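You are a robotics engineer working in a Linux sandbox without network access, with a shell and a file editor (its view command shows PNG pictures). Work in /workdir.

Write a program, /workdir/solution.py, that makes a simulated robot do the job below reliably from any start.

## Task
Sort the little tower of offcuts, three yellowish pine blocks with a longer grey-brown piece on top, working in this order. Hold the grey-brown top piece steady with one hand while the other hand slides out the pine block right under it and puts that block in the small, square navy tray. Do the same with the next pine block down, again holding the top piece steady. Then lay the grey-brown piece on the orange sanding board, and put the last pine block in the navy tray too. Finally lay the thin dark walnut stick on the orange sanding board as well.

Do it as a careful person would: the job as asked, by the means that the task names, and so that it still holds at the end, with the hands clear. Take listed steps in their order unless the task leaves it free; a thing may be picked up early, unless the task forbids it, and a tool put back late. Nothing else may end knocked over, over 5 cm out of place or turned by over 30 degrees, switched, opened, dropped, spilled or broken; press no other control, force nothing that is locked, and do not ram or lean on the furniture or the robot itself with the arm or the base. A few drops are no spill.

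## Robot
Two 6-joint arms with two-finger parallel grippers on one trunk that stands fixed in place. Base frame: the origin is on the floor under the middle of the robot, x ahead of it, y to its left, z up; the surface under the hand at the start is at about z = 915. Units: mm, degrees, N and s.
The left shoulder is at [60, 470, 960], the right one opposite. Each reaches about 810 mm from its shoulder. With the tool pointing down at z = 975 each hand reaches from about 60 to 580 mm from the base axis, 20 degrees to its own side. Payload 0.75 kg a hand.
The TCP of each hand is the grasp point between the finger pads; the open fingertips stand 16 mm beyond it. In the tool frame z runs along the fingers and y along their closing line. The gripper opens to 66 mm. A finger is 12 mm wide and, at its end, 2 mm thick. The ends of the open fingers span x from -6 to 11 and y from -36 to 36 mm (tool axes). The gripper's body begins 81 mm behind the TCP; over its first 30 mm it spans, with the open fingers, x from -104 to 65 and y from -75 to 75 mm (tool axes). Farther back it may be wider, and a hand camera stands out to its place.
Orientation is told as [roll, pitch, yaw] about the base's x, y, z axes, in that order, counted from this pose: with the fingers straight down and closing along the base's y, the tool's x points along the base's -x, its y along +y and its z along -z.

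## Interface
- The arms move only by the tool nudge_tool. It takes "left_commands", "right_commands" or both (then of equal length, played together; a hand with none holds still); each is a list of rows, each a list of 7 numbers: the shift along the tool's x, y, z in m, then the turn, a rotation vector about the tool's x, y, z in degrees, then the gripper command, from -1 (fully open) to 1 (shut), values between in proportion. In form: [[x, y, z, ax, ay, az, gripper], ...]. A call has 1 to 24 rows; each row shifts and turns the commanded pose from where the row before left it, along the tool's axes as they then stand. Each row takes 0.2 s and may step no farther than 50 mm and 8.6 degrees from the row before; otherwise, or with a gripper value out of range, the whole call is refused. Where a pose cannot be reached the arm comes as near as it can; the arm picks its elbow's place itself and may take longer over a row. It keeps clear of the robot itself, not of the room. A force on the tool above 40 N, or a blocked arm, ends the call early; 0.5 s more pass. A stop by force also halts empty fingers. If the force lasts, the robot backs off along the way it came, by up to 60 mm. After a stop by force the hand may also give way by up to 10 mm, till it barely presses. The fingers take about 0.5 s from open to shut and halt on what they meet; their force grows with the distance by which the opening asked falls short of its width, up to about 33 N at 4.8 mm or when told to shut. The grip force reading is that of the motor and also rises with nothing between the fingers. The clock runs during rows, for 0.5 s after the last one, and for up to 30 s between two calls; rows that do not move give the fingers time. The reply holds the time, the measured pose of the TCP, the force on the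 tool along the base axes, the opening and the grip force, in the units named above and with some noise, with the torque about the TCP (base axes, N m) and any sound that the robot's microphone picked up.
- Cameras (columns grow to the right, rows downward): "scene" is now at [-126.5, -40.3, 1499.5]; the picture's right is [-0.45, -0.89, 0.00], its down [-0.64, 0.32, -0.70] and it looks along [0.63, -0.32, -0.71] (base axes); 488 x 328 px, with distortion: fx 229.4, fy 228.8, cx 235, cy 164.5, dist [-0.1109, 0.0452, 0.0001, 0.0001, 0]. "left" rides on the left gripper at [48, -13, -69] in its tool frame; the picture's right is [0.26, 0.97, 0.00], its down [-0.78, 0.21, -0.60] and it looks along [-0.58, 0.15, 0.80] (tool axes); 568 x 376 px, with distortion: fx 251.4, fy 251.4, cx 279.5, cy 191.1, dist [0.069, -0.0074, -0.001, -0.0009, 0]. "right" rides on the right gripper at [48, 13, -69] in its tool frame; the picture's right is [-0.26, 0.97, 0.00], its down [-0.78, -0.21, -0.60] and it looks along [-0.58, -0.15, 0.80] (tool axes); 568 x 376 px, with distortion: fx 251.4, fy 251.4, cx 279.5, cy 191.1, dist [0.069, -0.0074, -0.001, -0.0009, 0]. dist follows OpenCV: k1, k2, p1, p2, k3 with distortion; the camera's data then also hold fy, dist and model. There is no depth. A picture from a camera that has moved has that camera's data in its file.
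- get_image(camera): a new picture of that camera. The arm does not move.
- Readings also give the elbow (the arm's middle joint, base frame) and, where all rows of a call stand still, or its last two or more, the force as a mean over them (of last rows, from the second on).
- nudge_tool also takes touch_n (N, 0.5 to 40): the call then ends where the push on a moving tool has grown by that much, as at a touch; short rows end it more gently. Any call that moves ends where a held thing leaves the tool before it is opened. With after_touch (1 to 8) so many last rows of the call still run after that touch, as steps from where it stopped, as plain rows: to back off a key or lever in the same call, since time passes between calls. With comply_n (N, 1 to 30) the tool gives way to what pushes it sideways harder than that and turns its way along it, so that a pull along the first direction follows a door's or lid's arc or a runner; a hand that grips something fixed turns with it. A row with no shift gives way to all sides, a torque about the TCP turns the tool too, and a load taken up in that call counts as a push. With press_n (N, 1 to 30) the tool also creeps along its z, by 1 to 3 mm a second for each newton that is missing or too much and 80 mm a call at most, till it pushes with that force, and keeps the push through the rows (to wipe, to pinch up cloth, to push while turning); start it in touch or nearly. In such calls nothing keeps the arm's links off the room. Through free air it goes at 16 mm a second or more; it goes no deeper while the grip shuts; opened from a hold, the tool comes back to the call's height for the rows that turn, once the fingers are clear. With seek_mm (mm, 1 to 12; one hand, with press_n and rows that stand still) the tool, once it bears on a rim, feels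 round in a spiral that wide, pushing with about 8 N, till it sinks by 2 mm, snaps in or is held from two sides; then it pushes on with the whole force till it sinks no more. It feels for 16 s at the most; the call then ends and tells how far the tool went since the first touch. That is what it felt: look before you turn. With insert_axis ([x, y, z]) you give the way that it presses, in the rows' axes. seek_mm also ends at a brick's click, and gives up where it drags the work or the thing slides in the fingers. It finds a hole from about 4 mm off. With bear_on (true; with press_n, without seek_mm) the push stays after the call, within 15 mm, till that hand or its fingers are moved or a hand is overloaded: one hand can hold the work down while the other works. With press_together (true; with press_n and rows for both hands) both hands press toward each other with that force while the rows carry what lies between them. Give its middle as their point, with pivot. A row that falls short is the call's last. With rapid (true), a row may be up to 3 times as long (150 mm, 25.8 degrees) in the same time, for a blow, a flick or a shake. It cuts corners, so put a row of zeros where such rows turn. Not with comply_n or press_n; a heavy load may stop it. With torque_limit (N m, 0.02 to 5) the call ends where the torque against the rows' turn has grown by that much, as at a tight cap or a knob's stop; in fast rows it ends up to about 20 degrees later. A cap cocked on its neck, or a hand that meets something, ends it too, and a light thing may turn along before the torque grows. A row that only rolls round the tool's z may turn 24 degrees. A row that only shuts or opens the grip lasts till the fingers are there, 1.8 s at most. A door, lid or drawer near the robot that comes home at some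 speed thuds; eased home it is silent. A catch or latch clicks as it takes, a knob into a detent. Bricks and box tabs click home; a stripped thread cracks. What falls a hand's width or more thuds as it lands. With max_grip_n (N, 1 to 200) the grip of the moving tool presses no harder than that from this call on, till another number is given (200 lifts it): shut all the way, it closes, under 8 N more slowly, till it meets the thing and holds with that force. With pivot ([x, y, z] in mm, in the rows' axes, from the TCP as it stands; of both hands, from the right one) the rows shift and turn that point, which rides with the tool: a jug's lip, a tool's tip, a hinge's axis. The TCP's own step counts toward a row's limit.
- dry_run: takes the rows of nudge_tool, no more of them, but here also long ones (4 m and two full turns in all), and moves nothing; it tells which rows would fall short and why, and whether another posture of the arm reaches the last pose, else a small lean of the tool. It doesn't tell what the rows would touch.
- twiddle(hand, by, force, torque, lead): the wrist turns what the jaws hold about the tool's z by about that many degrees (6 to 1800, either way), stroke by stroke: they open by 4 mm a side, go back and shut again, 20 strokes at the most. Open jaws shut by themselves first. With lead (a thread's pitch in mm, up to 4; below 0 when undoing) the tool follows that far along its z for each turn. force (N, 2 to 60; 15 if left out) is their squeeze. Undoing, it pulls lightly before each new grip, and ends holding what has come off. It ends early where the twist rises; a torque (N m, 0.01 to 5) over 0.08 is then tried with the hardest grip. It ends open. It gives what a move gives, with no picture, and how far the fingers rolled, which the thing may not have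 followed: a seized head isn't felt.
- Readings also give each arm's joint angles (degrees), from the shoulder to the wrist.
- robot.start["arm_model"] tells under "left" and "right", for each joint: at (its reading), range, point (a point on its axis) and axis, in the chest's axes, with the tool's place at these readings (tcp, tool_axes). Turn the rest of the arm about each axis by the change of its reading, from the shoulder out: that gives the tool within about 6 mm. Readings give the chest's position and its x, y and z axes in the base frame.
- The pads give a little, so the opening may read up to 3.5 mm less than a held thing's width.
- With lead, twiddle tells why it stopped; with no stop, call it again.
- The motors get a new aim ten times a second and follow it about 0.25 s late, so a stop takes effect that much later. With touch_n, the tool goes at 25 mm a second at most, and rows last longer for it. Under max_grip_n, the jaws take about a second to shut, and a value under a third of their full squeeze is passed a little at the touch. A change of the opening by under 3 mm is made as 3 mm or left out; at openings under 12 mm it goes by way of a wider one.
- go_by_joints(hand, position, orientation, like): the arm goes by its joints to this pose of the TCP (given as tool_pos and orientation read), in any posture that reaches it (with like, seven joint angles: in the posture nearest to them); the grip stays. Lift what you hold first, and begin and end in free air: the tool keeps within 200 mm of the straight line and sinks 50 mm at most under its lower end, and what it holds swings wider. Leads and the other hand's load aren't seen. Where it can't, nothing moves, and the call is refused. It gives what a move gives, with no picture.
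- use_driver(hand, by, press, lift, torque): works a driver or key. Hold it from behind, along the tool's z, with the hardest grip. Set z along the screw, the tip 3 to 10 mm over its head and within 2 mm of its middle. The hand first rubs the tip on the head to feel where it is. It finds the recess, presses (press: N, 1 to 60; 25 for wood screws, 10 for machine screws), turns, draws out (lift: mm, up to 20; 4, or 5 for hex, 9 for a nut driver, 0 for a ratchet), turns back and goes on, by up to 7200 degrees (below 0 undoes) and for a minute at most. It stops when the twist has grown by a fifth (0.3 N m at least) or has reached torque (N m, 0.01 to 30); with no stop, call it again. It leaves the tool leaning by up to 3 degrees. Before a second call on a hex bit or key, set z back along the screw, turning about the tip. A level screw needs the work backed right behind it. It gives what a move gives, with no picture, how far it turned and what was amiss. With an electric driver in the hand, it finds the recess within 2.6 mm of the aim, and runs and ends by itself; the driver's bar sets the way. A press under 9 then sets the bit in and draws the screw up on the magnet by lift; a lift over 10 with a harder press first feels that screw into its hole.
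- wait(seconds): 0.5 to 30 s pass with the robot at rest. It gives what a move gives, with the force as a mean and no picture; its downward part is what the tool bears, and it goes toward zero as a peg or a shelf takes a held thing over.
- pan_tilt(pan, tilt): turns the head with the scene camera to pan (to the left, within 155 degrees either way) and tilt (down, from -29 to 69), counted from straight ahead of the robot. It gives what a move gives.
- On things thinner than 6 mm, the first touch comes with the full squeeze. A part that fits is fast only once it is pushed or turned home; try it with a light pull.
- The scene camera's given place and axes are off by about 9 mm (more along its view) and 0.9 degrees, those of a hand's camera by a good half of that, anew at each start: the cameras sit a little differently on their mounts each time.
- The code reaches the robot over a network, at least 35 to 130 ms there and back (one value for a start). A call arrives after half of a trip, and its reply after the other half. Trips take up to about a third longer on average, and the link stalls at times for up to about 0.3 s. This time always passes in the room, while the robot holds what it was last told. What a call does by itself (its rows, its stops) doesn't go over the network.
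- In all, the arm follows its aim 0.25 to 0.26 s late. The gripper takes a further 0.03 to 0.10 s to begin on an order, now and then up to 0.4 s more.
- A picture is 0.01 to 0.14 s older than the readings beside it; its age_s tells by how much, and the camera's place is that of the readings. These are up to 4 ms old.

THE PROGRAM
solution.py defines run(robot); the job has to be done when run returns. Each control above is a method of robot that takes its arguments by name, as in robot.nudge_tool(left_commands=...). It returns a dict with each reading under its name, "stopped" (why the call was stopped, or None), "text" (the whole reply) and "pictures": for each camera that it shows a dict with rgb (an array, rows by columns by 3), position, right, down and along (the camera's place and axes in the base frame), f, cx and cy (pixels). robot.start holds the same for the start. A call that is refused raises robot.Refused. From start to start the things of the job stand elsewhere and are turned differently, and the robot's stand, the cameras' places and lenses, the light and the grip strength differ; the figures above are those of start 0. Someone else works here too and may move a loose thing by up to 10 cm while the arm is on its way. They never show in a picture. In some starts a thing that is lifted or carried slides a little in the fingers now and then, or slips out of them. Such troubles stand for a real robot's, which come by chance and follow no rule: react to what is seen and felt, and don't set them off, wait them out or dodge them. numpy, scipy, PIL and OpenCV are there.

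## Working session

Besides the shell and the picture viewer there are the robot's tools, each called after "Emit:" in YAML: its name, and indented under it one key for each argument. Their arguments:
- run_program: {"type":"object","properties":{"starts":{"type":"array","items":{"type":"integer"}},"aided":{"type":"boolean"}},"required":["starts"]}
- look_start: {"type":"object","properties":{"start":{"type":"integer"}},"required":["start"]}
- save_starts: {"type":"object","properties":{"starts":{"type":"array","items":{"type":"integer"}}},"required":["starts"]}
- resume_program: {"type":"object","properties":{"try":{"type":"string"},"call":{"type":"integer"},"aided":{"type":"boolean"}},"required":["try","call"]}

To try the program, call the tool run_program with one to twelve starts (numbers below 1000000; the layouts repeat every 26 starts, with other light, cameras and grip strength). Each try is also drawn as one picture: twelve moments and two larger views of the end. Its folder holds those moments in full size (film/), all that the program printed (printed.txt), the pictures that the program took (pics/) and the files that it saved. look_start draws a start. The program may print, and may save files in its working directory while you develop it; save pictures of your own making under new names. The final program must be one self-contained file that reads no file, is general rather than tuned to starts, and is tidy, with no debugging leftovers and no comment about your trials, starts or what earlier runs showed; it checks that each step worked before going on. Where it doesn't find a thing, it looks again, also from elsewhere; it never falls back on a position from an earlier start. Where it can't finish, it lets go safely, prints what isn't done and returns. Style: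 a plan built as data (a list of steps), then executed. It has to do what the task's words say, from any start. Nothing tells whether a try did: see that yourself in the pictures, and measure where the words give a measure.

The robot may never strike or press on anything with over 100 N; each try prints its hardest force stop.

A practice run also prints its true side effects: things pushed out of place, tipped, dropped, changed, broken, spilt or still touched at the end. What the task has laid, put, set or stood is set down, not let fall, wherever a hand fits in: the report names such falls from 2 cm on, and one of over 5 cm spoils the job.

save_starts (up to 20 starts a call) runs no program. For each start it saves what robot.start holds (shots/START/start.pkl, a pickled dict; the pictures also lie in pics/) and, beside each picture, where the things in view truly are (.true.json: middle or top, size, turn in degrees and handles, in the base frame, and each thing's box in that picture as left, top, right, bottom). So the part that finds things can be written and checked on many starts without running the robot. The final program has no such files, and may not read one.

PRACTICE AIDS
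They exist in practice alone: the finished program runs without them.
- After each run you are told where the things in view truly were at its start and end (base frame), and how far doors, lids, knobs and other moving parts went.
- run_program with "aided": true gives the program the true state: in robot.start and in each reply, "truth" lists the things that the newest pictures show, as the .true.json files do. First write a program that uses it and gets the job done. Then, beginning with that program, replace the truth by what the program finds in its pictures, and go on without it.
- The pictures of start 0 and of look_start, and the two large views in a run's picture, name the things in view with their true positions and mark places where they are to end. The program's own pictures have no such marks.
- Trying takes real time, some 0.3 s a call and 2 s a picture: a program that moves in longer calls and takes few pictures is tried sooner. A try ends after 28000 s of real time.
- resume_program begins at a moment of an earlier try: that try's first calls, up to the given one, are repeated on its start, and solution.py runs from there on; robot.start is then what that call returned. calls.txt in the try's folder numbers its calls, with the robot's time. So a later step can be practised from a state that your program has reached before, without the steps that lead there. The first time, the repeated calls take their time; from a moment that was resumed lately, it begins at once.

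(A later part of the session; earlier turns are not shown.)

```bash
cd /workdir; cat dev/p3*.py dev/p5*.py
```

```text
# -------------------------------------------------------------------- shapes


class Shape:
    """A convex solid, given by points on it. A crease is its two ends and the normals of its two faces."""

    def __init__(self, points, creases=()):
        hull = ConvexHull(points)
        self.points, self.creases = hull.points[hull.vertices], creases
        self.planes = np.unique(np.round(hull.equations, 5), axis=0)
        ends = hull.points[hull.simplices[:, [[1, 2], [2, 0], [0, 1]]]]
        winding = np.cross(ends[:, 0, 1] - ends[:, 0, 0], ends[:, 1, 1] - ends[:, 1, 0])
        clockwise = (winding * hull.equations[:, :3]).sum(axis=1) < 0
        self.edges = np.where(clockwise[:, None, None, None], ends, ends[:, :, ::-1]).reshape(-1, 2, 3)
        self.near_face, self.far_face = np.repeat(hull.equations, 3, axis=0), hull.equations[hull.neighbors.ravel()]

    def skin(self, spacing):
        """Points spread over its edges and faces."""
        return np.vstack([np.linspace(a, b, int(np.linalg.norm(a - b) / spacing) + 2)
                          for a, b in self.edges if tuple(a) < tuple(b)])

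    def outline(self, eye):
        """Which of its edges bound it, as seen from the eye."""
        return (self.near_face @ [*eye, 1] > 0) & (self.far_face @ [*eye, 1] <= 0)

    def clearance(self, points):
        """About how far outside the points lie; negative inside."""
        return (points @ self.planes[:, :3].T + self.planes[:, 3]).max(axis=-1)

    def hides(self, eye, points, grow=0.0):
        """Whether the solid stands between the eye and each point."""
        start = self.planes[:, :3] @ eye + self.planes[:, 3] - grow
        slope = (points - eye) @ self.planes[:, :3].T
        cut = -start / np.where(np.abs(slope) < 1e-9, 1e-9, slope)
        enter = np.where(slope < 0, cut, 0).max(axis=1)
        return enter < np.where(slope >= 0, cut, 1).min(axis=1)


class TrayShape(Shape):
    """The open tray. Seen at a glancing angle its walls mirror the bench, and show no outline."""

    FLOOR, RIM = -24.5, 27.5

    def __init__(self):
        super().__init__(np.vstack([self.ring(112, 103, 5, -self.RIM), self.ring(137, 127, 14, self.RIM - 4),
                                    self.ring(136, 126, 14, self.RIM)]),
                         creases_round(np.array([63, 58, self.RIM]), 9))

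    def outline(self, eye):
        sight = eye - self.edges[:, 0]
        squarely = (self.near_face[:, :3] * sight).sum(axis=1) > 0.4 * np.linalg.norm(sight, axis=1)
        on_rim = self.edges[..., 2] > 0
        return super().outline(eye) & (on_rim.all(axis=1) | (~on_rim.any(axis=1) & squarely))

    @staticmethod
    def ring(length, width, radius, z):
        angles = np.radians(np.arange(0, 91, 30))
        corner = [length / 2 - radius, width / 2 - radius] + radius * np.c_[np.cos(angles), np.sin(angles)]
        return np.array([[sx * x, sy * y, z] for sx in (-1, 1) for sy in (-1, 1) for x, y in corner])

    def within(self, points):
        """How far inside the walls the points lie."""
        rise = np.clip((points[..., 2:] - self.FLOOR) / (self.RIM - self.FLOOR), 0, 1)
        beyond = np.abs(points[..., :2]) - ([53, 48] + 9 * rise - 8)
        return 8 - np.linalg.norm(np.maximum(beyond, 0), axis=-1) - np.minimum(beyond.max(axis=-1), 0)

    def room(self, points):
        """The clearance of points that reach in from above."""
        return np.maximum(self.within(points), points[..., 2] - self.RIM)

    def hides(self, eye, points, grow=0.0):
        share = (self.RIM - eye[2]) / np.minimum(points[:, 2:] - eye[2], -1e-6)
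        open_to_view = (self.within(eye + share * (points - eye)) > 2) & (self.within(points) > -5)
        return super().hides(eye, points, grow) & ~(open_to_view & (points[:, 2] > self.FLOOR - 5))


def box(low, high):
    return Shape(np.array(list(itertools.product(*zip(low, high))), float))


def creases_round(corner, inset=0):
    """The four creases round a level rectangle with this corner, each ending `inset` short."""
    x, y, z = np.eye(3)
    return [((side + z) * corner + np.outer([1, -1], run * (corner - inset)), np.array([side, z]))
            for side, run in ((x, y), (-x, y), (y, x), (-y, x))]


def block(size, bevel=0.8):
    """A box with eased edges."""
    signs, half = np.array(list(itertools.product([-1, 1], repeat=3))), np.array(size) / 2
    return Shape(np.vstack([signs * (half - bevel * (1 - e)) for e in np.eye(3)]), creases_round(half - bevel / 2))


class Thing:
    """A thing of the job, with its length along the x of its pose.

    It lies on the bench, or else it goes along with the `host` that it lies on or the `holder` that has it.
    """

    def __init__(self, name, colour, size, shape=None, end_colour=None):
        self.name, self.colour, self.end_colour = name, colour, end_colour or colour
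        self.size, self.shape = np.array(size, float), shape or block(size)
        self.rest, self.host, self.holder, self.fallen = None, None, None, False

    def roll_over(self):
        """From now on it is taken to lie on its other long face."""
        self.size = self.size[[0, 2, 1]]
        self.shape = block(self.size)

    def spread(self, shift, yaw):
        """The spread of its pose. Only what has fallen can be tilted or at an unknown height."""
        return np.array([shift, shift, 7 * self.fallen, 7 * self.fallen, 8 * self.fallen, yaw])

    @property
    def pose(self):
        if self.holder:
            return self.holder.here @ self.rest
        return self.host.pose @ self.rest if self.host else self.rest

    def put_at(self, T, host=None):
        self.rest, self.host, self.holder = inverse(host.pose) @ T if host else T, host, None

    @property
    def place(self):
        return self.pose[:3, 3]

    @property
    def top(self):
        return apply(self.pose, self.shape.points)[:, 2].max()

    def covers(self, point):
        return np.all(np.abs(apply(inverse(self.pose), point)[:2]) < self.size[:2] / 2)


# A finger in the tool's frame, with y counted outward from half the opening.
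TIP_LOW, TIP_HIGH, TIP_OUTER = np.array([[8.3, 0, 16], [-1.4, 0, 16], [7.9, 2.3, 16]])
ROOT_HIGH, ROOT_OUTER, KNEE = np.array([[-26, 7.2, -42], [18.9, 28.7, -42], [18.6, 6.5, -38]])
FINGER_BLADE = np.array([TIP_LOW, TIP_HIGH, TIP_OUTER, [-1.4, 2.3, 16], ROOT_HIGH, ROOT_OUTER, KNEE,
                         [-26, 28.7, -42]])
FINGER_ROOT = np.array([[x, y, z] for y in (6.5, 31) for x, z in
                        [(18.6, -38), (27, -47), (27, -58), (17, -81), (-26, -81), (-32, -60), (-26, -42)]])

# The hand's camera as it is meant to sit, and the rails, bracket and wrist behind the fingers.
LEFT_MOUNT = pose([47.8, -12.8, -69.2], Rotation.from_matrix(
    [[0.256, -0.7757, -0.5769], [0.9667, 0.2056, 0.1525], [0, -0.5967, 0.8025]]).as_matrix())
MOUNTS = {"left": LEFT_MOUNT, "right": np.diag([1, -1, 1, 1.0]) @ LEFT_MOUNT @ np.diag([-1, 1, 1, 1.0])}
CAMERA_CASE = box((-9, -9, -17), (9, 9, 0))
HAND_BODY = [box((-28, -75, -108), (24, 75, -81)), box((-104, -25, -135), (-28, 25, -81)),
             box((-32, -32, -220), (32, 32, -108))]


def on_finger(points, side, opening):
    return (np.asarray(points) + [0, opening / 2, 0]) * [1, side, 1]


def finger_shapes(opening):
    return [Shape(on_finger(part, side, opening))
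            for side in (-1, 1) for part in (FINGER_BLADE, FINGER_ROOT)]

# --------------------------------------------------------------------- hands


def find_mount(picture, side, opening):
    """Where a hand's camera really sits, from its own fingertips; and how well they were seen."""
    nominal = MOUNTS[side]
    view, points, normals = View(picture, nominal), [], []
    for finger in (-1, 1):
        for start, end, share in ((TIP_LOW, TIP_HIGH, 1), (TIP_HIGH, ROOT_HIGH, 0.45),
                                  (TIP_OUTER, ROOT_OUTER, 0.45)):
            line, normal = view.along(on_finger([[start, start + (end - start) * share]], finger, opening), 3)
            outward = view.pixels(line) - view.pixels(on_finger([4, 4, 0], finger, opening))
            points.append(line[1:-1])
            normals.append((normal * np.sign((outward * normal).sum(axis=1, keepdims=True)))[1:-1])
    points, normals = np.vstack(points), np.vstack(normals)

    spread, lens = np.array([5, 5, 5, 0.4, 0.4, 0.4]), nominal[:3, 3]

    def project(units):
        return view.pixels(moved(points, units * spread, lens))

    shifts = np.mgrid[-15:15.1:1.25, -15:15.1:1.25, -12:12.1:4].reshape(3, -1).T
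    guesses = np.c_[shifts, 0 * shifts] / spread
    pixels, light = project(guesses), view.shade[..., 0].copy()
    contrast = sample(light, pixels + 2.5 * normals) - sample(light, pixels - 2.5 * normals)
    best = guesses[np.tanh(contrast / 3).mean(axis=1).argmax()]
    units, _, sits = snap(view, project, normals, best, (5, 3, 2, 2))
    return pose(lens) @ inverse(as_pose(units * spread)) @ pose(-lens) @ nominal, sits.mean()


@functools.lru_cache(maxsize=None)
def hand_parts(side, opening):
    """The solids of the fingers, and those of the rest of a hand, in the tool's frame."""
    return finger_shapes(opening), HAND_BODY + [Shape(apply(MOUNTS[side], CAMERA_CASE.points))]


@functools.lru_cache(maxsize=None)
def hand_skin(side, opening):
    return [np.vstack([shape.skin(spacing) for shape in shapes])
            for shapes, spacing in zip(hand_parts(side, opening), (7, 12))]


class Viewer:
    """Something with a camera, whose read pose is off by `flaws` that its pictures gradually reveal.

    SPREAD is how large they are likely to be. The last six shift and turn it, and come and go as it moves.
    """

    SPREAD = ()

    def __init__(self):
        self.flaws, self.last_posture, self.tints = np.zeros(len(self.SPREAD)), None, []

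    @property
    def here(self):
        return self.pose_with(self.flaws)

    def sensitivity(self):
        """How each flaw shifts and turns it, along the base axes."""
        here = self.here
        others = [self.pose_with(self.flaws + 0.01 * e) for e in np.eye(len(self.flaws))]
        return np.array([np.r_[(T - here)[:3, 3], rotvec(T[:3, :3] @ here[:3, :3].T)] for T in others]).T / 0.01

    def believe(self, T):
        change = inverse(self.here) @ T
        self.flaws[-6:] += np.r_[change[:3, 3], rotvec(change[:3, :3])]


class Head(Viewer):
    """The scene camera."""

    SPREAD = np.r_[8, 8, 12, [0.8] * 3, [1] * 3, [0.12] * 3]

    def __init__(self, link):
        super().__init__()
        self.link, self.side = link, "scene"
        self.read, self.posture, self.held = None, np.full(2, np.inf), None

    def pose_with(self, flaws):
        return self.read @ as_pose(flaws[:6] + flaws[6:])

    def turn_to(self, pan, tilt):
        if (self.posture != (pan, tilt)).any():
            self.link.do("pan_tilt", pan=pan, tilt=tilt)
            self.posture = np.array([pan, tilt])

    def view(self):
        picture = self.link.picture("scene")
        self.read = camera_pose(picture)
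        return View(picture, self.here, [solid for hand in self.link.arms for solid in hand.solids()])


class Hand(Arm, Viewer):
    """An arm with its camera, steered by true poses.

    Its lasting flaws are an offset for each joint, the sag of shoulder and elbow, and the seat of the tool.
    """

    SPREAD = np.r_[1.1, 0.7, 0.8, 2.2, 0.9, 2.8, [0.6] * 2, [1.5] * 3, [0.5] * 3, [1.3] * 3, [0.4] * 3]
    SAFE_HEIGHT = BENCH + 85

    def __init__(self, link, side):
        Arm.__init__(self, link, side)
        Viewer.__init__(self)
        self.mount, self.fallback = MOUNTS[side], None

    @property
    def posture(self):
        return self.joints(self.read)

    @property
    def in_hand(self):
        return self.held.rest

    def bends(self, q, flaws):
        upper, fore = np.sin(np.radians([q[1] + ELBOW_SET, q[1] + q[2]]))
        return flaws[:6] + np.r_[0, flaws[6:8] * [upper + 0.6 * fore - 0.9, fore - 0.9], 0, 0, 0]

    def pose_with(self, flaws):
        q = self.posture
        return self.forward(q + self.bends(q, flaws)) @ as_pose(flaws[8:14] + flaws[14:])

    def reading(self, T):
        q = self.joints(T @ inverse(as_pose(self.flaws[8:14] + self.flaws[14:])))
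        return self.forward(q - self.bends(q - self.flaws[:6], self.flaws))

    def take(self, thing, T):
        """Notes that it holds a thing at about the pose T; the fingers have centred it and set it square."""
        seen = inverse(self.here) @ T
        along = seen[:3, 0] * [1, 0, 1] / np.linalg.norm(seen[::2, 0])
        across = np.array([0, np.sign(seen[1, 1]), 0])
        thing.rest = pose(seen[:3, 3] * [1, 0, 1], np.column_stack([along, across, np.cross(along, across)]))
        self.held, thing.holder, thing.host, thing.fallen = thing, self, None, False

    def solids(self):
        here = self.here
        return [(shape, here) for shapes in hand_parts(self.side, round(self.width)) for shape in shapes]

    def view(self):
        blockers = [(shape, self.here) for shape in hand_parts(self.side, round(self.width))[0]]
        blockers += [(self.held.shape, self.held.pose)] if self.held else []
        return View(self.link.picture(self.side), self.here @ self.mount, blockers)

    def lowest(self, T):
        points = np.vstack(hand_skin(self.side, FULL_OPENING))
        if self.held:
            points = np.vstack([points, apply(self.in_hand, self.held.shape.points)])
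        return apply(T, points)[:, 2].min()

    def bearing_to(self, place):
        """The heading from the shoulder to a place."""
        return np.degrees(np.arctan2(*(place - self.shoulder)[1::-1]))

    def raised(self, T):
        return backed(T, 0, max(0, self.SAFE_HEIGHT - self.lowest(T)))

    def move(self, T, step=15.0, free=True):
        self.line(self.reading(T), step, free)

    def arrive(self, T, within=1.0, slack=1.0):
        self.settle(self.reading(T), within, slack)

    def travel(self, goal):
        """Goes to `goal` by the joints, above everything on the bench."""
        if gap(self.here, self.raised(self.here))[0] > 5:
            self.move(self.raised(self.here))
        over = self.raised(goal)
        start, end = self.joints(self.here), self.nearest(over)
        distance, angle = gap(self.here, over)
        count = int(max(distance / 22, angle / 5, np.abs(end - start).max() / 6)) + 2
        path = [self.raised(self.forward(start + t * (end - start))) for t in eased(count)]
        self.follow([self.nearest(self.reading(T)) for T in path])
        self.arrive(goal, 4, 2)

    def touch_down(self, goal, beyond):
        """Lowers gently, aiming `beyond` past `goal`; returns how high above it the hand has come to rest."""
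        self.move(backed(goal, 0, -beyond), 2.5, free=False)
        self.relax()
        return self.here[2, 3] - goal[2, 3]

    def calibrate(self, lookouts):
        """Finds the camera's true place, trying the lookouts until one shows the fingertips well."""
        self.mount, best = find_mount(self.link.picture(self.side), self.side, self.width)
        for lookout in lookouts:
            if best > 0.88:
                break
            self.travel(lookout)
            mount, quality = find_mount(self.link.picture(self.side), self.side, self.width)
            if quality > best:
                self.mount, best = mount, quality
        if best < 0.6:
            raise Trouble(f"the {self.side} camera does not show its fingertips clearly")
```

```bash
cd /workdir; cat dev/p4*.py
```

```text
# -------------------------------------------------------------------- vision

# Colours as logarithms against the bench's: brightness, red over green and green over blue,
# the last two less the warmth that all shade has. Each is given as its middle and its spread;
# further pairs are how the thing's sides, ends or shaded parts can look, and count half.
COLOURS = {
    "pine": [((-0.8, 0.13, 0.58), (0.75, 0.13, 0.21))],
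    "grey": [((-1.1, 0.03, 0.0), (0.50, 0.08, 0.10))],
    "orange": [((-0.3, 0.19, 0.13), (0.35, 0.065, 0.09)), ((-0.8, 0.1, 0.25), (0.35, 0.06, 0.07))],
    "walnut": [((-1.3, 0.13, 0.03), (0.42, 0.08, 0.11)), ((-2.4, 0.22, 0.1), (0.4, 0.06, 0.12))],
    "sawn walnut": [((-1.6, -0.07, -0.15), (0.45, 0.08, 0.08))],
    "navy": [((-1.6, -0.2, -0.55), (0.55, 0.16, 0.25)), ((-1.0, -0.08, -0.2), (0.35, 0.07, 0.08))],
}
SHADE_WARMTH = np.array([0, 0.07, 0.07])


def moved(points, change, pivot):
    """The points under each of several changes (a turn about the pivot, then a shift)."""
    R = from_rotvec(change[:, 3:])
    return (points - pivot) @ R.transpose(0, 2, 1) + pivot + change[:, None, :3]


def as_pose(change):
    return pose(change[:3], from_rotvec(change[3:]))


def camera_pose(picture):
    axes = np.column_stack([picture["right"], picture["down"], picture["along"]])
    return pose(picture["position"], Rotation.from_matrix(axes).as_matrix())


def sample(image, pixels):
    at = np.float32(pixels.reshape(-1, pixels.shape[-2], 2))
    values = cv2.remap(image, at, None, cv2.INTER_LINEAR, borderMode=cv2.BORDER_REPLICATE)
    return values.reshape(pixels.shape[:-1] + image.shape[2:])


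class View:
    """A picture, the place it was taken from, and the solids that ride in front of the lens."""

    def __init__(self, picture, eye, blockers=()):
        self.eye, self.blockers = eye, list(blockers)
        self.focal = np.array([picture["f"], picture.get("fy", picture["f"])])
        self.centre = np.array([picture["cx"], picture["cy"]])
        self.dist = np.array(picture.get("dist", np.zeros(5)), float)
        self.rgb = cv2.GaussianBlur(picture["rgb"].astype(np.float32), (0, 0), 0.7)
        self.size = np.array(self.rgb.shape[1::-1])
        root = np.sqrt(self.rgb + 4)
        self.shade = root @ np.float32([[0.4, 1.0, 0.5], [0.45, -1.0, 0.5], [0.15, 0.0, -1.0]])
        self.likeness, self.bright = {}, None

    def displaced(self, by):
        other = copy.copy(self)
        other.eye, other.blockers = by @ self.eye, [(s, by @ T) for s, T in self.blockers]
        return other

    def balance(self, near, solids, tints):
        """Takes the bare bench round `near` as the measure for all colours; `tints` collects how it has looked."""
        grid = np.mgrid[-250:251:10, -250:251:10].reshape(2, -1).T + near[:2]
        points = np.c_[grid, np.full(len(grid), BENCH)]
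        pixels = self.pixels(points[self.shows(points) & ~self.hidden(points, solids, 4)])
        colours = sample(self.rgb, pixels[None])[0] if len(pixels) > 30 else self.rgb.reshape(-1, 3)
        colours = colours[colours.sum(axis=1) >= np.percentile(colours.sum(axis=1), 55)]
        hue = np.log(colours[:, 0] + 3) - np.log(colours[:, 2] + 3)
        bench = np.median(colours[np.abs(hue - np.percentile(hue, 62, method="nearest")) < 0.05], axis=0) + 3
        tints.append(bench / bench[1])
        red, green, blue = np.moveaxis(np.log((self.rgb + 3) / (bench[1] * np.median(tints, axis=0))), -1, 0)
        tone = np.stack([green, red - green, green - blue], axis=-1) + green[..., None] * SHADE_WARMTH
        for name, kinds in COLOURS.items():
            unlike = [(((tone - middle) / spread) ** 2).sum(axis=-1) for middle, spread in kinds]
            self.likeness[name] = np.float32(np.max([0.5 ** bool(k) / (1 + (u / 3.5) ** 2)
                                                     for k, u in enumerate(unlike)], axis=0))
        self.bright = np.float32(green > -0.45)
        return self

    def pixels(self, points):
        local = (points - self.eye[:3, 3]) @ self.eye[:3, :3]
        flat = np.clip(local[..., :2] / np.maximum(local[..., 2:], 1e-3), -1.8, 1.8)
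        x, y = flat[..., 0], flat[..., 1]
        k1, k2, p1, p2, k3 = self.dist
        r2 = x * x + y * y
        radial = 1 + r2 * (k1 + r2 * (k2 + r2 * k3))
        bent = np.stack([x * radial + 2 * p1 * x * y + p2 * (r2 + 2 * x * x),
                         y * radial + p1 * (r2 + 2 * y * y) + 2 * p2 * x * y], axis=-1)
        return bent * self.focal + self.centre

    def hidden(self, points, solids, grow):
        out = np.zeros(len(points), bool)
        for shape, T in solids:
            back = inverse(T)
            out |= shape.hides(apply(back, self.eye[:3, 3]), apply(back, points), grow)
        return out

    def shows(self, points):
        pixels = self.pixels(points)
        inside = np.all((pixels > 3) & (pixels < self.size - 4), axis=-1)
        return inside & ~self.hidden(points, self.blockers, 1.2)

    def along(self, lines, spacing):
        """Points on lines in space, evenly spread in the picture, and the lines' normals there."""
        depth = (lines - self.eye[:3, 3]) @ self.eye[:3, 2]
        lines, depth = lines[depth.max(axis=1) > 15], depth[depth.max(axis=1) > 15]
        cut = np.maximum(15 - depth, 0) / (np.ptp(depth, axis=1, keepdims=True) + 1e-9)
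        lines, depth = lines + cut[..., None] * (lines[:, ::-1] - lines), np.maximum(depth, 15)
        flat = ((lines - self.eye[:3, 3]) @ self.eye[:3, :2]) / depth[..., None]
        counts = np.minimum(np.linalg.norm(flat[:, 1] - flat[:, 0], axis=1) * self.focal[0] / spacing + 0.3, 400).astype(int)
        t = np.concatenate([[]] + [(np.arange(count) + 0.5) / count for count in counts if count])[:, None]
        lines, depth = np.repeat(lines, counts, axis=0), np.repeat(depth, counts, axis=0)
        way = lines[:, 1] - lines[:, 0]
        points = lines[:, 0] + way * t * depth[:, :1] / (t * depth[:, :1] + (1 - t) * depth[:, 1:])
        step = self.pixels(points + 0.002 * way) - self.pixels(points)
        return points, step[:, ::-1] * [1, -1] / (np.linalg.norm(step, axis=1, keepdims=True) + 1e-9)

    def lines(self, shape, T):
        """The lines of a solid's outline, and the creases round its top that face the camera."""
        eye = apply(inverse(T), self.eye[:3, 3])
        least = max(0.12, 4.5 * np.linalg.norm(eye) / (np.ptp(shape.points[:, 2]) * self.focal[0]))
        creases = [ends for ends, faces in shape.creases
                   if (faces @ (eye - ends[0])).min() > least * np.linalg.norm(eye - ends[0])]
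        return apply(T, shape.edges[shape.outline(eye)]), apply(T, np.reshape(creases, (-1, 2, 3)))

    def edges(self, pixels, normals, span):
        """How far along each normal the nearest strong edge lies, and how strong it is."""
        t = np.arange(-span - 1.5, span + 1.6, 0.5)
        line = pixels[:, None] + t[:, None] * normals[:, None]
        across = normals[:, None, ::-1] * [1, -1]
        profile = sum(sample(self.shade, line + k * across) for k in (-1.2, 0, 1.2)) / 3
        strength = np.linalg.norm(profile[:, 4:] - profile[:, :-4], axis=-1)
        t = t[2:-2]
        peak = (strength[:, 1:-1] >= strength[:, :-2]) & (strength[:, 1:-1] >= strength[:, 2:])
        merit = np.tanh(strength[:, 1:-1] / 1.5) * peak * np.exp(-0.5 * (t[1:-1] / span) ** 2)
        best = merit.argmax(axis=1) + 1
        before, at, after = (strength[np.arange(len(best)), best + k] for k in (-1, 0, 1))
        offset = t[best] + 0.25 * np.clip((after - before) / (2 * at - before - after + 1e-6), -1, 1)
        return offset, at * (merit.max(axis=1) > 0)


class Sketch:
    """Points on the edges that some things would show in a view, if they lay at given poses."""

    def __init__(self, view, poses, others, spacing):
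        self.view, self.things = view, list(poses)
        placed = {**others, **poses}
        extent = np.ptp(view.pixels(np.vstack([apply(T, thing.shape.points) for thing, T in poses.items()])), axis=0)
        spacing = np.clip(np.linalg.norm(extent) / 15, 1.5, spacing)
        parts = [self.trace(thing, placed, crease, lines, spacing) for thing in poses
                 for crease, lines in enumerate(view.lines(thing.shape, poses[thing]))]
        self.points, self.normals, self.breadth, self.owner, self.inner, self.outer = \
            map(np.concatenate, zip(*parts))

    def trace(self, thing, placed, crease, lines, spacing):
        """The visible points of some lines, with the colours expected to either side."""
        view, eye = self.view, self.view.eye[:3, 3]
        points, normals = view.along(lines, spacing)
        seen = view.shows(points)
        inner = np.full(len(points), thing.colour, object)
        outer = inner.copy() if crease else np.full(len(points), "", object)
        along = apply(inverse(placed[thing]), np.vstack([points, eye]))[:, 0] / (thing.size[0] / 2)
        if not crease and abs(along[-1]) > 1.15:
            inner[along[:-1] * np.sign(along[-1]) > 0.975] = thing.end_colour
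        for other in sorted(placed, key=lambda other: placed[other][2, 3]):
            if other is not thing:
                solid = [(other.shape, placed[other])]
                seen &= ~view.hidden(points, solid, 0.8 * crease)
                if not crease:
                    outer[view.hidden(3 * points - 2 * eye, solid, 0.6)] = other.colour
        seen &= bool(crease) | (inner != outer)
        breadth = thing.size.min() * view.focal[0] / np.linalg.norm(points - eye, axis=1)
        owner = np.full(len(points), self.things.index(thing))
        return [part[seen] for part in (points, normals, breadth, owner, inner, outer)]

    def likeness(self, colours, pixels):
        out = np.zeros(pixels.shape[:-1])
        for colour in set(colours) - {""}:
            out[..., colours == colour] = sample(self.view.likeness[colour], pixels[..., colours == colour, :])
        return out

    def step(self, blur):
        return self.normals * np.clip(0.45 * self.breadth, 1.3, blur)[:, None]

    def merit(self, pixels, blur):
        """How well each set of pixels for the points matches the picture, to within `blur`."""
        inside, outside = pixels - self.step(blur), pixels + self.step(blur)
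        contrast = sample(self.view.shade, outside) - sample(self.view.shade, inside)
        edge = np.tanh(np.linalg.norm(contrast, axis=-1) / 2.5)
        own = self.likeness(self.inner, inside)
        known = np.sqrt(own * self.likeness(self.outer, outside)) * np.where(self.inner == self.outer, edge, 1.4)
        return np.where(self.outer == "", own * (0.4 + edge) - 0.4 * self.likeness(self.inner, outside),
                        known).mean(axis=-1)

    def footing(self, pixels):
        """How far the things are surrounded by something as bright as the bench."""
        around = sample(self.view.bright, pixels + 5 * self.normals)[..., self.outer == ""]
        return 0.25 + 0.75 * around.sum(axis=-1) / max(around.shape[-1], 1)


def snap(view, project, normals, units, spans):
    """Refines some errors, in units of their spread, until the points that `project` gives lie on edges.

    Returns them, their covariance, and a figure from 0 to 1 for each point: how well it sits on an edge.
    """
    unit = np.eye(len(units))
    for span in spans:
        pixels = project(np.vstack([units, units + 0.01 * unit]))
        offset, strength = view.edges(pixels[0], normals, span)
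        J = ((pixels[1:] - pixels[0]) * normals).sum(axis=-1).T / 0.01
        trust = np.clip(strength - 0.25, 0, 1.0) * min(0.6, 45 / len(normals)) / max(1, span / 2) ** 2
        step = np.zeros(len(units))
        for scale in (span / 2, span / 3, span / 4):
            weight = trust / (1 + ((offset - J @ step) / scale) ** 2)
            covariance = np.linalg.inv(J.T @ (weight[:, None] * J) + unit)
            step = covariance @ (J.T @ (weight * offset) - units)
        units = units + step
    return units, covariance, np.clip(strength / 0.5 - 0.4, 0, 1) * np.exp(-0.5 * ((offset - J @ step) / 1.1) ** 2)


class Fit:
    """Matches groups of things to a picture; `others` may stand in the way. Both give each thing's pose.

    The `change` that it finds is three shifts and three turns for the camera, about `pivot`, and the same
    for each group, along its first thing's own axes. A `doubt` is the covariance that the change may have.
    """

    def __init__(self, view, pivot, groups, others):
        self.view, self.pivot, self.groups, self.others = view, pivot, groups, others
        self.frames = [next(iter(group.values())) for group in groups]
        self.change = np.zeros(6 + 6 * len(groups))
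        self.quality, self.shown = (dict.fromkeys(self.poses, 0) for _ in range(2))
        self.overall = self.merit = self.standing = 0.0
        self.doubt_left = None

    @property
    def camera_move(self):
        return pose(self.pivot) @ inverse(as_pose(-self.change[:6])) @ pose(-self.pivot)

    @property
    def poses(self):
        return {thing: frame @ as_pose(change) @ inverse(frame) @ T
                for group, frame, change in zip(self.groups, self.frames, self.change[6:].reshape(-1, 6))
                for thing, T in group.items()}

    def sketch(self, spacing):
        """The sketch as things stand, and a function that gives its pixels for other changes."""
        sketch = Sketch(self.view.displaced(self.camera_move), self.poses, self.others, spacing)
        parts = []
        for group, frame, change in zip(self.groups, self.frames, self.change[6:].reshape(-1, 6)):
            mine = np.isin(sketch.owner, [sketch.things.index(thing) for thing in group])
            parts.append((frame, apply(inverse(frame @ as_pose(change)), sketch.points[mine])))

        def project(changes):
            points = np.hstack([apply(frame, moved(local, changes[:, 6 * k + 6:6 * k + 12], 0))
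                                for k, (frame, local) in enumerate(parts)])
            return self.view.pixels(moved(points, -changes[:, :6], self.pivot))

        return sketch, project

    @staticmethod
    def root(doubt):
        variances, directions = np.linalg.eigh(doubt)
        return directions[:, variances > 1e-6] * np.sqrt(variances[variances > 1e-6])

    def explore(self, doubt):
        """Narrows a cloud of guesses, round by round, until they agree to within a few pixels."""
        random, root = np.random.default_rng(0), self.root(doubt)
        middle, cloud = np.zeros(root.shape[1]), np.eye(root.shape[1])
        for _ in range(8):
            sketch, project = self.sketch(7)
            if len(sketch.points) < 8:
                break
            units = middle + random.standard_normal((1200, len(middle))) @ np.linalg.cholesky(cloud).T
            pixels = project(units @ root.T)
            scatter = (pixels * sketch.normals).sum(axis=-1).std(axis=0).mean()
            merit = sketch.merit(pixels, np.clip(0.7 * scatter, 2, 12)) - 0.004 * (units ** 2).sum(axis=1)
            best = units[np.argsort(-merit)[:40]]
            middle, cloud = best.mean(axis=0), 1.3 * np.cov(best.T) + 0.03 ** 2 * np.eye(len(middle))
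            self.change = root @ middle
            if scatter < 2:
                break
        return self

    def polish(self, doubt):
        """Snaps to the edges and notes how well they fit: `overall` forgives creases that do not show,
        and `standing`, for comparing fits, also counts the colours and how likely the change is."""
        root = self.root(doubt)
        units = np.linalg.lstsq(root, self.change, rcond=None)[0]
        self.overall = self.merit = self.standing = 0.0
        for spans in ((5, 3), (2, 2)):
            sketch, project = self.sketch(3.5)
            if len(sketch.points) < 8:
                return self
            units, covariance, sits = snap(self.view, lambda u: project(u @ root.T), sketch.normals, units, spans)
            self.change = root @ units
        pixels = project(self.change[None])
        sits *= np.clip(2.5 * sketch.likeness(sketch.inner, pixels - sketch.step(3.5))[0], 0, 1)
        self.merit = sketch.merit(pixels, 2.5)[0] * sketch.footing(pixels)[0]
        weight = np.where(sketch.inner == sketch.outer, 0.2 + 0.8 * sits, 1)
        for owner, thing in enumerate(sketch.things):
            mine = weight * (sketch.owner == owner)
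            self.shown[thing], self.quality[thing] = np.count_nonzero(mine), mine @ sits / max(mine.sum(), 1)
        self.overall = np.average(sits, weights=weight)
        self.standing = sits.mean() + 0.3 * self.merit - 0.004 * units @ units
        self.doubt_left = root @ covariance @ root.T
        return self

    def run(self, doubt):
        return self.explore(doubt).polish(doubt)


def search(view, layout, others, near, radius):
    """Likely places, the best first, for things that stand flat together within `radius` of `near`.

    The layout gives their poses as they would stand over the origin; the first one's colour leads the way.
    """
    lead = next(iter(layout))
    grid = np.mgrid[-radius:radius + 1:5, -radius:radius + 1:5].reshape(2, -1).T
    grid = grid[np.linalg.norm(grid, axis=1) <= radius] + near[:2]
    grid = np.c_[grid, np.full(len(grid), layout[lead][2, 3])]
    grid = grid[view.shows(grid)]
    if len(grid) == 0:
        return []
    breadth = lead.size[1:].mean() * view.focal[0] / np.linalg.norm(grid.mean(axis=0) - view.eye[:3, 3])
    colour, around, ground = (sample(cv2.GaussianBlur(image, (0, 0), blur * breadth), view.pixels(grid)[None])[0]
                              for image, blur in ((view.likeness[lead.colour], 0.25), (view.likeness[lead.colour], 1),
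                                                  (view.bright, 1.5)))
    promise = (colour - 0.8 * around) * (colour > 0.3) * np.clip(4 * ground - 0.8, 0, 1)
    reach = 0.3 * lead.size[0]
    shifts = np.mgrid[-reach:reach:17j, -reach:reach:17j, 0:1].reshape(3, -1).T
    found = []
    while promise.max() > 0.05 and len(found) < 16:
        seed = grid[promise.argmax()] * [1, 1, 0]
        promise[np.linalg.norm((grid - seed)[:, :2], axis=1) < 1.3 * reach] = 0
        tries = []
        for yaw in range(0, 180, 10):
            at = flat_pose(*seed, yaw)
            sketch = Sketch(view, {thing: at @ T for thing, T in layout.items()}, others, 8)
            if len(sketch.points) >= 10:
                pixels = view.pixels(sketch.points + shifts[:, None])
                merit = sketch.merit(pixels, max(2, breadth / 6)) * sketch.footing(pixels)
                tries.append((merit.max(), shifted(at, shifts[merit.argmax()])))
        tries.sort(key=lambda entry: -entry[0])
        found += tries[:1] + [entry for entry in tries
                              if abs(wrap(yaw_of(entry[1]) - yaw_of(tries[0][1]), 180)) > 55][:1]
    found = sorted((entry for entry in found if entry[0] > 0.2), key=lambda entry: -entry[0])
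    return [at for _, at in found]
```

```bash
cd /workdir; cat dev/p6*.py dev/p7*.py
```

```text
# ------------------------------------------------------------ what lies where

WORK_MIDDLE, WORK_RADIUS = np.array([480.0, -80.0, BENCH]), 430
GOOD_FIT = 0.58


def doubt_of(*spreads):
    return np.diag(np.square(np.concatenate(spreads, dtype=float)))


class World:
    """The hands, the head and the things of the job, kept up to date from the pictures by a Kalman filter.

    Its `doubt` covers the flaws of each viewer, and the pose of each thing that lies on the bench.
    """

    def __init__(self, robot):
        self.link = Link(robot)
        self.left, self.right, self.head = Hand(self.link, "left"), Hand(self.link, "right"), Head(self.link)
        self.viewers = [self.left, self.right, self.head]
        self.top = Thing("top pine block", "pine", (100, 30, 18))
        self.middle = Thing("middle pine block", "pine", (85, 30, 15))
        self.bottom = Thing("bottom pine block", "pine", (85, 30, 12))
        self.grey = Thing("grey-brown piece", "grey", (130, 40, 12))
        self.stick = Thing("walnut stick", "walnut", (110, 12, 10), end_colour="sawn walnut")
        self.board = Thing("sanding board", "orange", (215, 160, 18))
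        self.tray = Thing("navy tray", "navy", (137, 127, 55), TrayShape())
        self.things = [self.bottom, self.middle, self.top, self.grey, self.tray, self.board, self.stick]
        self.lost = []
        height = self.bottom.size[2] / 2
        for thing in (self.middle, self.top, self.grey):
            thing.host, thing.rest = self.bottom, pose((0, 0, height + thing.size[2] / 2))
            height += thing.size[2]
        self.seats = {thing: thing.rest for thing in (self.middle, self.top, self.grey)}
        self.doubt = doubt_of(*[viewer.SPREAD for viewer in self.viewers], np.zeros(6 * len(self.things)))
        ends = np.cumsum([len(viewer.SPREAD) for viewer in self.viewers] + [6] * len(self.things))
        self.slots = dict(zip(self.viewers + self.things, np.split(np.arange(len(self.doubt)), ends)))

    def other(self, hand):
        return self.right if hand is self.left else self.left

    def pile(self, thing):
        """A thing and all that stand together with it, from the lowest up."""
        base = thing.host or thing
        return [base] + sorted((t for t in self.things if t.host is base), key=lambda t: t.rest[2, 3])

    def placed(self, but=()):
        return {t: t.pose for t in self.things if t not in but and (t.host or t).rest is not None}

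    def floor_under(self, thing, place):
        """The height of what a thing would come to lie on, if it were let down at this place."""
        under = [t for t in self.placed([thing]) if not t.holder and t.covers(place)]
        tops = [t.place[2] + TrayShape.FLOOR if t is self.tray else t.top for t in under]
        return max([BENCH] + [top for top in tops if top < place[2] + 3])

    def overlaps(self, thing, T):
        """Whether a thing at T would be where another piece is known to be."""
        points = apply(T, np.outer(np.linspace(-0.4, 0.4, 9), thing.size * [1, 0, 0]))
        return any(t.shape.clearance(apply(inverse(at), points)).min() < -1
                   for t, at in self.placed([self.tray, *self.pile(thing)]).items() if not t.holder)

    def loosen(self, who, keep, spread):
        """Lets the last six entries of someone's doubt fade to the share `keep`, and adds new doubt to them."""
        slots = self.slots[who][-6:]
        self.doubt[slots] *= keep
        self.doubt[:, slots] *= keep
        self.doubt[slots, slots] += np.square(spread)

    def view(self, viewer, near):
        """A new picture. The passing flaws have faded with the change of posture since the last one."""
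        change = np.inf if viewer.last_posture is None else np.abs(viewer.posture - viewer.last_posture).max()
        keep, viewer.last_posture = 0.9 * np.exp(-change / 30), viewer.posture
        viewer.flaws[-6:] *= keep
        self.loosen(viewer, keep, viewer.SPREAD[-6:] * np.sqrt(1 - keep ** 2))
        view = viewer.view().balance(near, [(t.shape, T) for t, T in self.placed().items()], viewer.tints)
        if viewer.held:
            self.look_at_held(viewer, view)
        return view

    def influence(self, viewer, base):
        """How the entries of the doubt bear on a fit's change of camera and thing."""
        H = np.zeros((12, len(self.doubt)))
        H[:6, self.slots[viewer]] = viewer.sensitivity()
        H[np.arange(6, 12), self.slots[base]] = 1
        return H

    def fit_doubt(self, viewer, base, loose, afresh=False):
        """The doubt for a fit. With `afresh`, nothing that was known of the thing's pose counts."""
        H = self.influence(viewer, base)
        doubt = doubt_of(np.zeros(6), base.spread(9, 5), *loose.values())
        known = 6 if afresh else 12
        doubt[:known, :known] = H[:known] @ self.doubt @ H[:known].T
        return doubt

    def new_fit(self, viewer, view, base, loose, at):
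        """A fit that starts with the base at the pose `at`. The contents of tray and board are left out."""
        poses = {t: at if t is base else at @ t.rest for t in self.pile(base)}
        group = {t: T for t, T in poses.items() if t is base or (base is self.bottom and t not in loose)}
        groups = [group] + [{t: poses.get(t, t.pose)} for t in loose]
        return Fit(view, viewer.here[:3, 3], groups, {**self.placed([viewer.held, base]), **poses})

    def seek(self, viewer, view, base, loose, near, radius):
        """Fits for the likely places of a base within `radius` of `near`."""
        yaw = -90 if base.rest is None else yaw_of(base.pose)
        level = near[2] if base.fallen else BENCH + base.size[2] / 2
        layout = self.new_fit(viewer, view, base, loose, flat_pose(0, 0, level, 0)).groups[0]
        places = search(view, layout, self.placed([viewer.held, *self.pile(base)]), near, radius)
        places = [flat_pose(*at[:2, 3], level, yaw + wrap(yaw_of(at) - yaw, 180)) for at in places]
        doubt = self.fit_doubt(viewer, base, loose, afresh=True)
        places = [at for at in places if not self.overlaps(base, at)][:4]
        return [self.new_fit(viewer, view, base, loose, at).run(doubt) for at in places]

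    def absorb(self, viewer, fit, loose, afresh):
        """Takes in what a fit has shown."""
        base = next(iter(fit.groups[0]))
        if afresh:
            self.loosen(base, 0, base.spread(60, 20))
            if not fit.polish(self.fit_doubt(viewer, base, loose)).overall:
                return
        H, true, poses = self.influence(viewer, base), fit.camera_move @ viewer.here, fit.poses
        expected = H @ self.doubt @ H.T
        gain = self.doubt @ H.T @ np.linalg.pinv(expected, 1e-10, hermitian=True)
        self.doubt -= gain @ (expected - fit.doubt_left[:12, :12]) @ gain.T
        self.doubt = (self.doubt + self.doubt.T) / 2
        change = gain @ fit.change[:12]
        for other in self.viewers:
            other.flaws += change[self.slots[other]]
        for other in self.placed([base]):
            if not other.host and not other.holder:
                other.rest = other.rest @ as_pose(change[self.slots[other]])
        viewer.believe(true)
        base.put_at(poses[base])
        for thing in loose:
            if fit.quality[thing] > 0.5 and fit.shown[thing] > 15:
                if thing.holder:
                    thing.holder.take(thing, poses[thing])
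                else:
                    thing.put_at(poses[thing], thing.host)

    def spot(self, viewer, view, thing, near, radius):
        """Searches a view for a thing; one that has fallen may lie on something else, and on its side."""
        found = []
        for _ in range(1 + thing.fallen):
            places = [near]
            if thing.fallen:
                floors = {BENCH, round(self.board.top), round(self.floor_under(thing, near))}
                places = [np.r_[near[:2], floor + thing.size[2] / 2] for floor in floors]
            fits = [fit for place in places for fit in self.seek(viewer, view, thing, {}, place, radius)]
            found += [(fit.overall * fit.merit, fit, thing.size[2]) for fit in fits
                      if fit.overall > GOOD_FIT and fit.merit > 0.3]
            if thing.fallen:
                thing.roll_over()
        if found:
            _, fit, height = max(found, key=lambda entry: entry[0])
            if height != thing.size[2]:
                thing.roll_over()
            self.absorb(viewer, fit, {}, afresh=True)
        return bool(found)

    def survey(self, things, viewers, near=WORK_MIDDLE, radius=WORK_RADIUS):
        """Searches for things with one viewer after another; returns those that none of them shows."""
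        missing = list(things)
        for viewer in viewers:
            view = self.view(viewer, near)
            for thing in list(missing):
                before = viewer.here
                if self.spot(viewer, view, thing, near, radius):
                    view = view.displaced(viewer.here @ inverse(before))
                    missing.remove(thing)
            if not missing:
                break
        return missing

    def glimpse(self, hand, thing, loose=None, trust=0.15):
        """Corrects the hand's pose and the place of a thing's pile from a new picture; returns the fit or None.

        `loose` gives the spreads of those things that may have moved by themselves.
        `trust` is how much better another place has to fit than the one where the pile is thought to be.
        """
        base, loose = thing.host or thing, loose or {}
        view = self.view(hand, base.place)
        self.loosen(base, 1, (0.2, 0.2, 0, 0, 0, 0.1))
        expected = self.new_fit(hand, view, base, loose, base.pose).run(self.fit_doubt(hand, base, loose))
        fits = [expected]
        if expected.overall < 0.75 or expected.standing < 0.7 or not trust:
            fits += self.seek(hand, view, base, loose, base.place, 150)
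            doubt = self.fit_doubt(hand, base, loose, afresh=True)
            fits += [self.new_fit(hand, view, base, loose, base.pose @ flat_pose(0, 0, 0, yaw)).run(doubt)
                     for yaw in ((0, 90) if base is self.tray else (0,))]
        fits = [fit for fit in fits if fit.overall > GOOD_FIT
                and not (base.fallen and self.overlaps(base, fit.poses[base]))]
        if not fits:
            return None
        best = max(fits, key=lambda fit: fit.standing + (trust + 0.02) * (fit is expected)
                   - trust * gap(fit.poses[base], base.pose)[1] / 150)
        self.absorb(hand, best, loose, afresh=best is not expected)
        return best

    def look(self, hand, thing, loose=None, trust=0.15):
        fit = self.glimpse(hand, thing, loose, trust)
        if not fit:
            self.lost.append(thing.host or thing)
            raise Trouble(f"the {hand.side} camera does not show the {thing.name} where it should be")
        return fit

    def look_at_held(self, hand, view):
        """Sees how the held thing lies in the fingers now."""
        held, fingers = hand.held, view.blockers[:-1]
        view.blockers, fits = fingers, []
        for spread in ((2, 0.7, 1.5, 1, 2, 1), (6, 0.7, 4, 1, 6, 1), (12, 0.7, 7, 1, 14, 1)):
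            fits.append(Fit(view, held.place, [{held: held.pose}], {}).run(doubt_of(np.zeros(6), spread)))
            if fits[-1].overall > 0.85:
                break
        best = max(fits, key=lambda fit: fit.standing + 0.1 * (fit is fits[0]))
        if best.overall > 0.68:
            held.rest = inverse(hand.here) @ best.poses[held]
        view.blockers = fingers + [(held.shape, held.pose)]

    def clearance(self, hand, T, opening, skip=()):
        """How near the hand at T would come to anything; the fingertips may go down to the bench."""
        fingers, body = (apply(T, points) for points in hand_skin(hand.side, round(opening)))
        least = body[:, 2].min() - BENCH
        for thing in self.things:
            if thing not in skip and np.linalg.norm(thing.place - T[:3, 3]) < 300:
                back = inverse(thing.pose)
                reaching_in = thing is self.tray and thing.shape.within(apply(back, T[:3, 3])) > 0
                room = thing.shape.room if reaching_in else thing.shape.clearance
                least = min(least, room(apply(back, fingers)).min(), thing.shape.clearance(apply(back, body)).min())
        other = self.other(hand)
        if np.linalg.norm(other.here[:3, 3] - T[:3, 3]) < 350:
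            both = apply(inverse(other.here), np.vstack([fingers[::3], body]))
            least = min(least, min(shape.clearance(both).min() for shape, _ in other.solids()) - 10)
        return least

# ------------------------------------------------- choosing grips and places

AMPLE, HOPELESS = 8.0, -20.0
RELEASE_GAP = 9


def best_of(options, worth):
    """Of (cost, option) pairs, the best figure of worth less cost, and its option. Worth ends at AMPLE."""
    best = (-np.inf, None)
    for cost, option in sorted(options, key=lambda pair: pair[0]):
        if AMPLE - cost <= best[0]:
            break
        best = max(best, (min(worth(option), AMPLE) - cost, option), key=lambda pair: pair[0])
    return best


def grip_pose(thing, turned, dip, along, low):
    """A hand's pose in a thing's frame, the fingertips `along` past its middle and `low` above its underside."""
    axes = tool_axes(0, dip)
    return flat_pose(0, 0, 0, turned) @ pose([along, 0, low - thing.size[2] / 2] - axes @ TIP_LOW, axes)


class Planner(World):
    """Chooses poses by their worth: roughly the millimetres that they have to spare."""

    def worth(self, hand, T, opening, skip, rise, needed=HOPELESS):
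        """The worth of a hand's pose that is reached from `rise` above it; a stretched arm is less steady.

        Figures below `needed` are only upper bounds.
        """
        strain = (0.03 * max(0, hand.stretch(shifted(T, (0, 0, rise))) - STRETCHED)
                  + 0.25 * max(0, hand.stretch(T) - FULL_STRETCH + 2))
        figure = AMPLE
        if figure - strain > needed:
            figure = min(figure, self.clearance(hand, hand.leaned(T), opening, skip))
        if figure - strain > needed:
            spare = hand.spare(hand.reading(T)) - 4
            figure = min(figure, 0.8 * spare, 8 * spare)
        return figure - strain

    def spots(self, hand, thing, host):
        """Where a thing could rest on a host, as (cost, (pose with x along the hand's heading, drop))."""
        on_it = [t for t in self.pile(host)[1:] if t is not thing]
        straight = hand.bearing_to(host.place)
        if host is self.tray:
            floor = max([host.place[2] + TrayShape.FLOOR] + [t.top for t in on_it])
            middle, lane, price = (on_it[-1] if on_it else host).place, 0, 0.12
            choices = itertools.product(range(-66, 67, 6), (-6, -3, 0, 3, 6), (-5, 0, 5), (0, 5, 10, 15))
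        else:
            floor = host.place[2] + host.size[2] / 2
            middle, lane, price = host.place, -35 if on_it else 28, 0.04
            choices = itertools.product(range(-60, 61, 15), range(-45, 16, 15), range(-56, 57, 14), (0,))
        for swing, forward, side, drop in choices:
            at = flat_pose(*middle[:2], floor + thing.size[2] / 2, straight + swing) @ pose((forward, side, 0))
            yield 0.015 * abs(swing) + price * np.hypot(forward, side - lane) + 0.45 * drop, (at, drop)

    def margin(self, thing, T, host):
        """How well a thing at T would lie within its host's bounds, and apart from what else is there."""
        corners = apply(inverse(host.pose) @ T, thing.shape.points)
        if host is self.tray:
            return host.shape.within(corners).min() + 2
        apart = [t.shape.clearance(apply(inverse(t.pose) @ T, thing.shape.skin(15))).min() - 10
                 for t in self.pile(host)[1:] if t is not thing]
        return min([(host.size[:2] / 2 - np.abs(corners[:, :2])).min() - 10] + apart)

    def choose_spot(self, hand, thing, grip, host, good_enough=HOPELESS):
        """The best place for a thing held by `grip`: its worth, the hand's pose at rest there, and the drop."""
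        facing = flat_pose(0, 0, 0, 0 if ahead(grip)[0] > 0 else 180)
        skip = [thing] + ([host] if host is self.board else self.pile(host)[1:])
        known, opening = [good_enough], thing.size[1] + RELEASE_GAP

        def worth(option):
            cost, at, drop = option
            at = shifted(at @ facing, (0, 0, drop))
            figure = self.margin(thing, at, host)
            if figure - cost > known[0]:
                figure = min(figure, self.worth(hand, at @ grip, opening, skip, host.size[2], known[0] + cost))
                known[0] = max(known[0], min(figure, AMPLE) - cost)
            return figure

        options = [(cost, (cost, *spot)) for cost, spot in self.spots(hand, thing, host) if AMPLE - cost > good_enough]
        figure, option = best_of(options, worth)
        return (figure, option[1] @ facing @ grip, option[2]) if figure > good_enough else (-np.inf, None, None)

    def grip_choices(self, thing):
        """The dips, places along it and fingertip heights from which a thing's grip is chosen, the best first."""
        if thing is self.grey:
            return (50, 45, 55, 40, 60, 70), (-30,), (1,)
        if thing is self.stick:
            return (60, 65, 55, 70, 50, 75, 45, 80), (0,), (2,)
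        return (60, 65, 55, 70, 50, 45), (0, 10, 20), (3, thing.size[2] - 8)

    def choose_grip(self, hand, thing, host):
        """The grip and opening that serve best both to pick a thing up and to put it on its host."""
        def pick_worth(grip):
            openings = [(0.06 * (FULL_OPENING - w), w) for w in (FULL_OPENING, thing.size[1] + 22, thing.size[1] + 13)]
            return best_of(openings, lambda w: self.worth(hand, thing.pose @ grip, w, self.pile(thing), 40))

        choices, options, best = self.grip_choices(thing), [], (HOPELESS, None)
        for turned, *choice in itertools.product((0, 180), *choices):
            grip = grip_pose(thing, turned, *choice)
            swing = gap(hand.here, thing.pose @ grip)[1]
            unusual = np.abs(np.subtract(choice, [values[0] for values in choices])) @ [0.05, 0.06, 0.15]
            options.append((unusual + 0.012 * max(0, swing - 60), grip))
        for cost, grip in sorted(options, key=lambda pair: pair[0]):
            figure = pick_worth(grip)[0]
            if figure - cost > best[0]:
                figure = min(figure, self.choose_spot(hand, thing, grip, host, best[0] + cost)[0])
                best = max(best, (figure - cost, grip), key=lambda pair: pair[0])
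        if best[1] is None:
            raise Trouble(f"no grip takes the {thing.name} to the {host.name}")
        return best[1], pick_worth(best[1])[1]

    def end_grip(self, block, dips, eagerness, lowest):
        """The left hand's grip on the end of a block in the tower that best misses what is above and below.

        Returns it with the room that it has. `eagerness` is what each millimetre farther in is worth,
        and `lowest` is the least height of the fingertips above the block's underside.
        """
        profile = np.vstack([np.linspace(a, b, 30) for a, b in ((KNEE, TIP_LOW), (TIP_LOW, TIP_HIGH),
                                                                (TIP_HIGH, ROOT_HIGH))]) * [1, 0, 1]
        shifts = np.mgrid[-6:40:0.7, 0:1, lowest:12:0.7].reshape(3, -1).T
        neighbours = [t for t in {self.grey, *self.pile(block)} if t is not block]
        options = []
        for dip in dips:
            grip = grip_pose(block, 0, dip, -block.size[0] / 2, 0)
            points = apply(grip, profile) + shifts[:, None]
            rooms = [-block.shape.clearance(points).min(axis=1), np.full(len(shifts), 5.0)]
            rooms += [t.shape.clearance(apply(inverse(t.pose) @ block.pose, points)).min(axis=1) for t in neighbours]
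            camera = apply(block.pose @ grip @ MOUNTS["left"], CAMERA_CASE.points)[:, 2].min()
            room = np.min(rooms + [camera + shifts[:, 2] - BENCH - 3], axis=0)
            best = np.argmax(room + eagerness * shifts[:, 0])
            options.append((room[best], shifted(grip, shifts[best])))
        room, grip = max(options, key=lambda pair: pair[0])
        return grip, room
```

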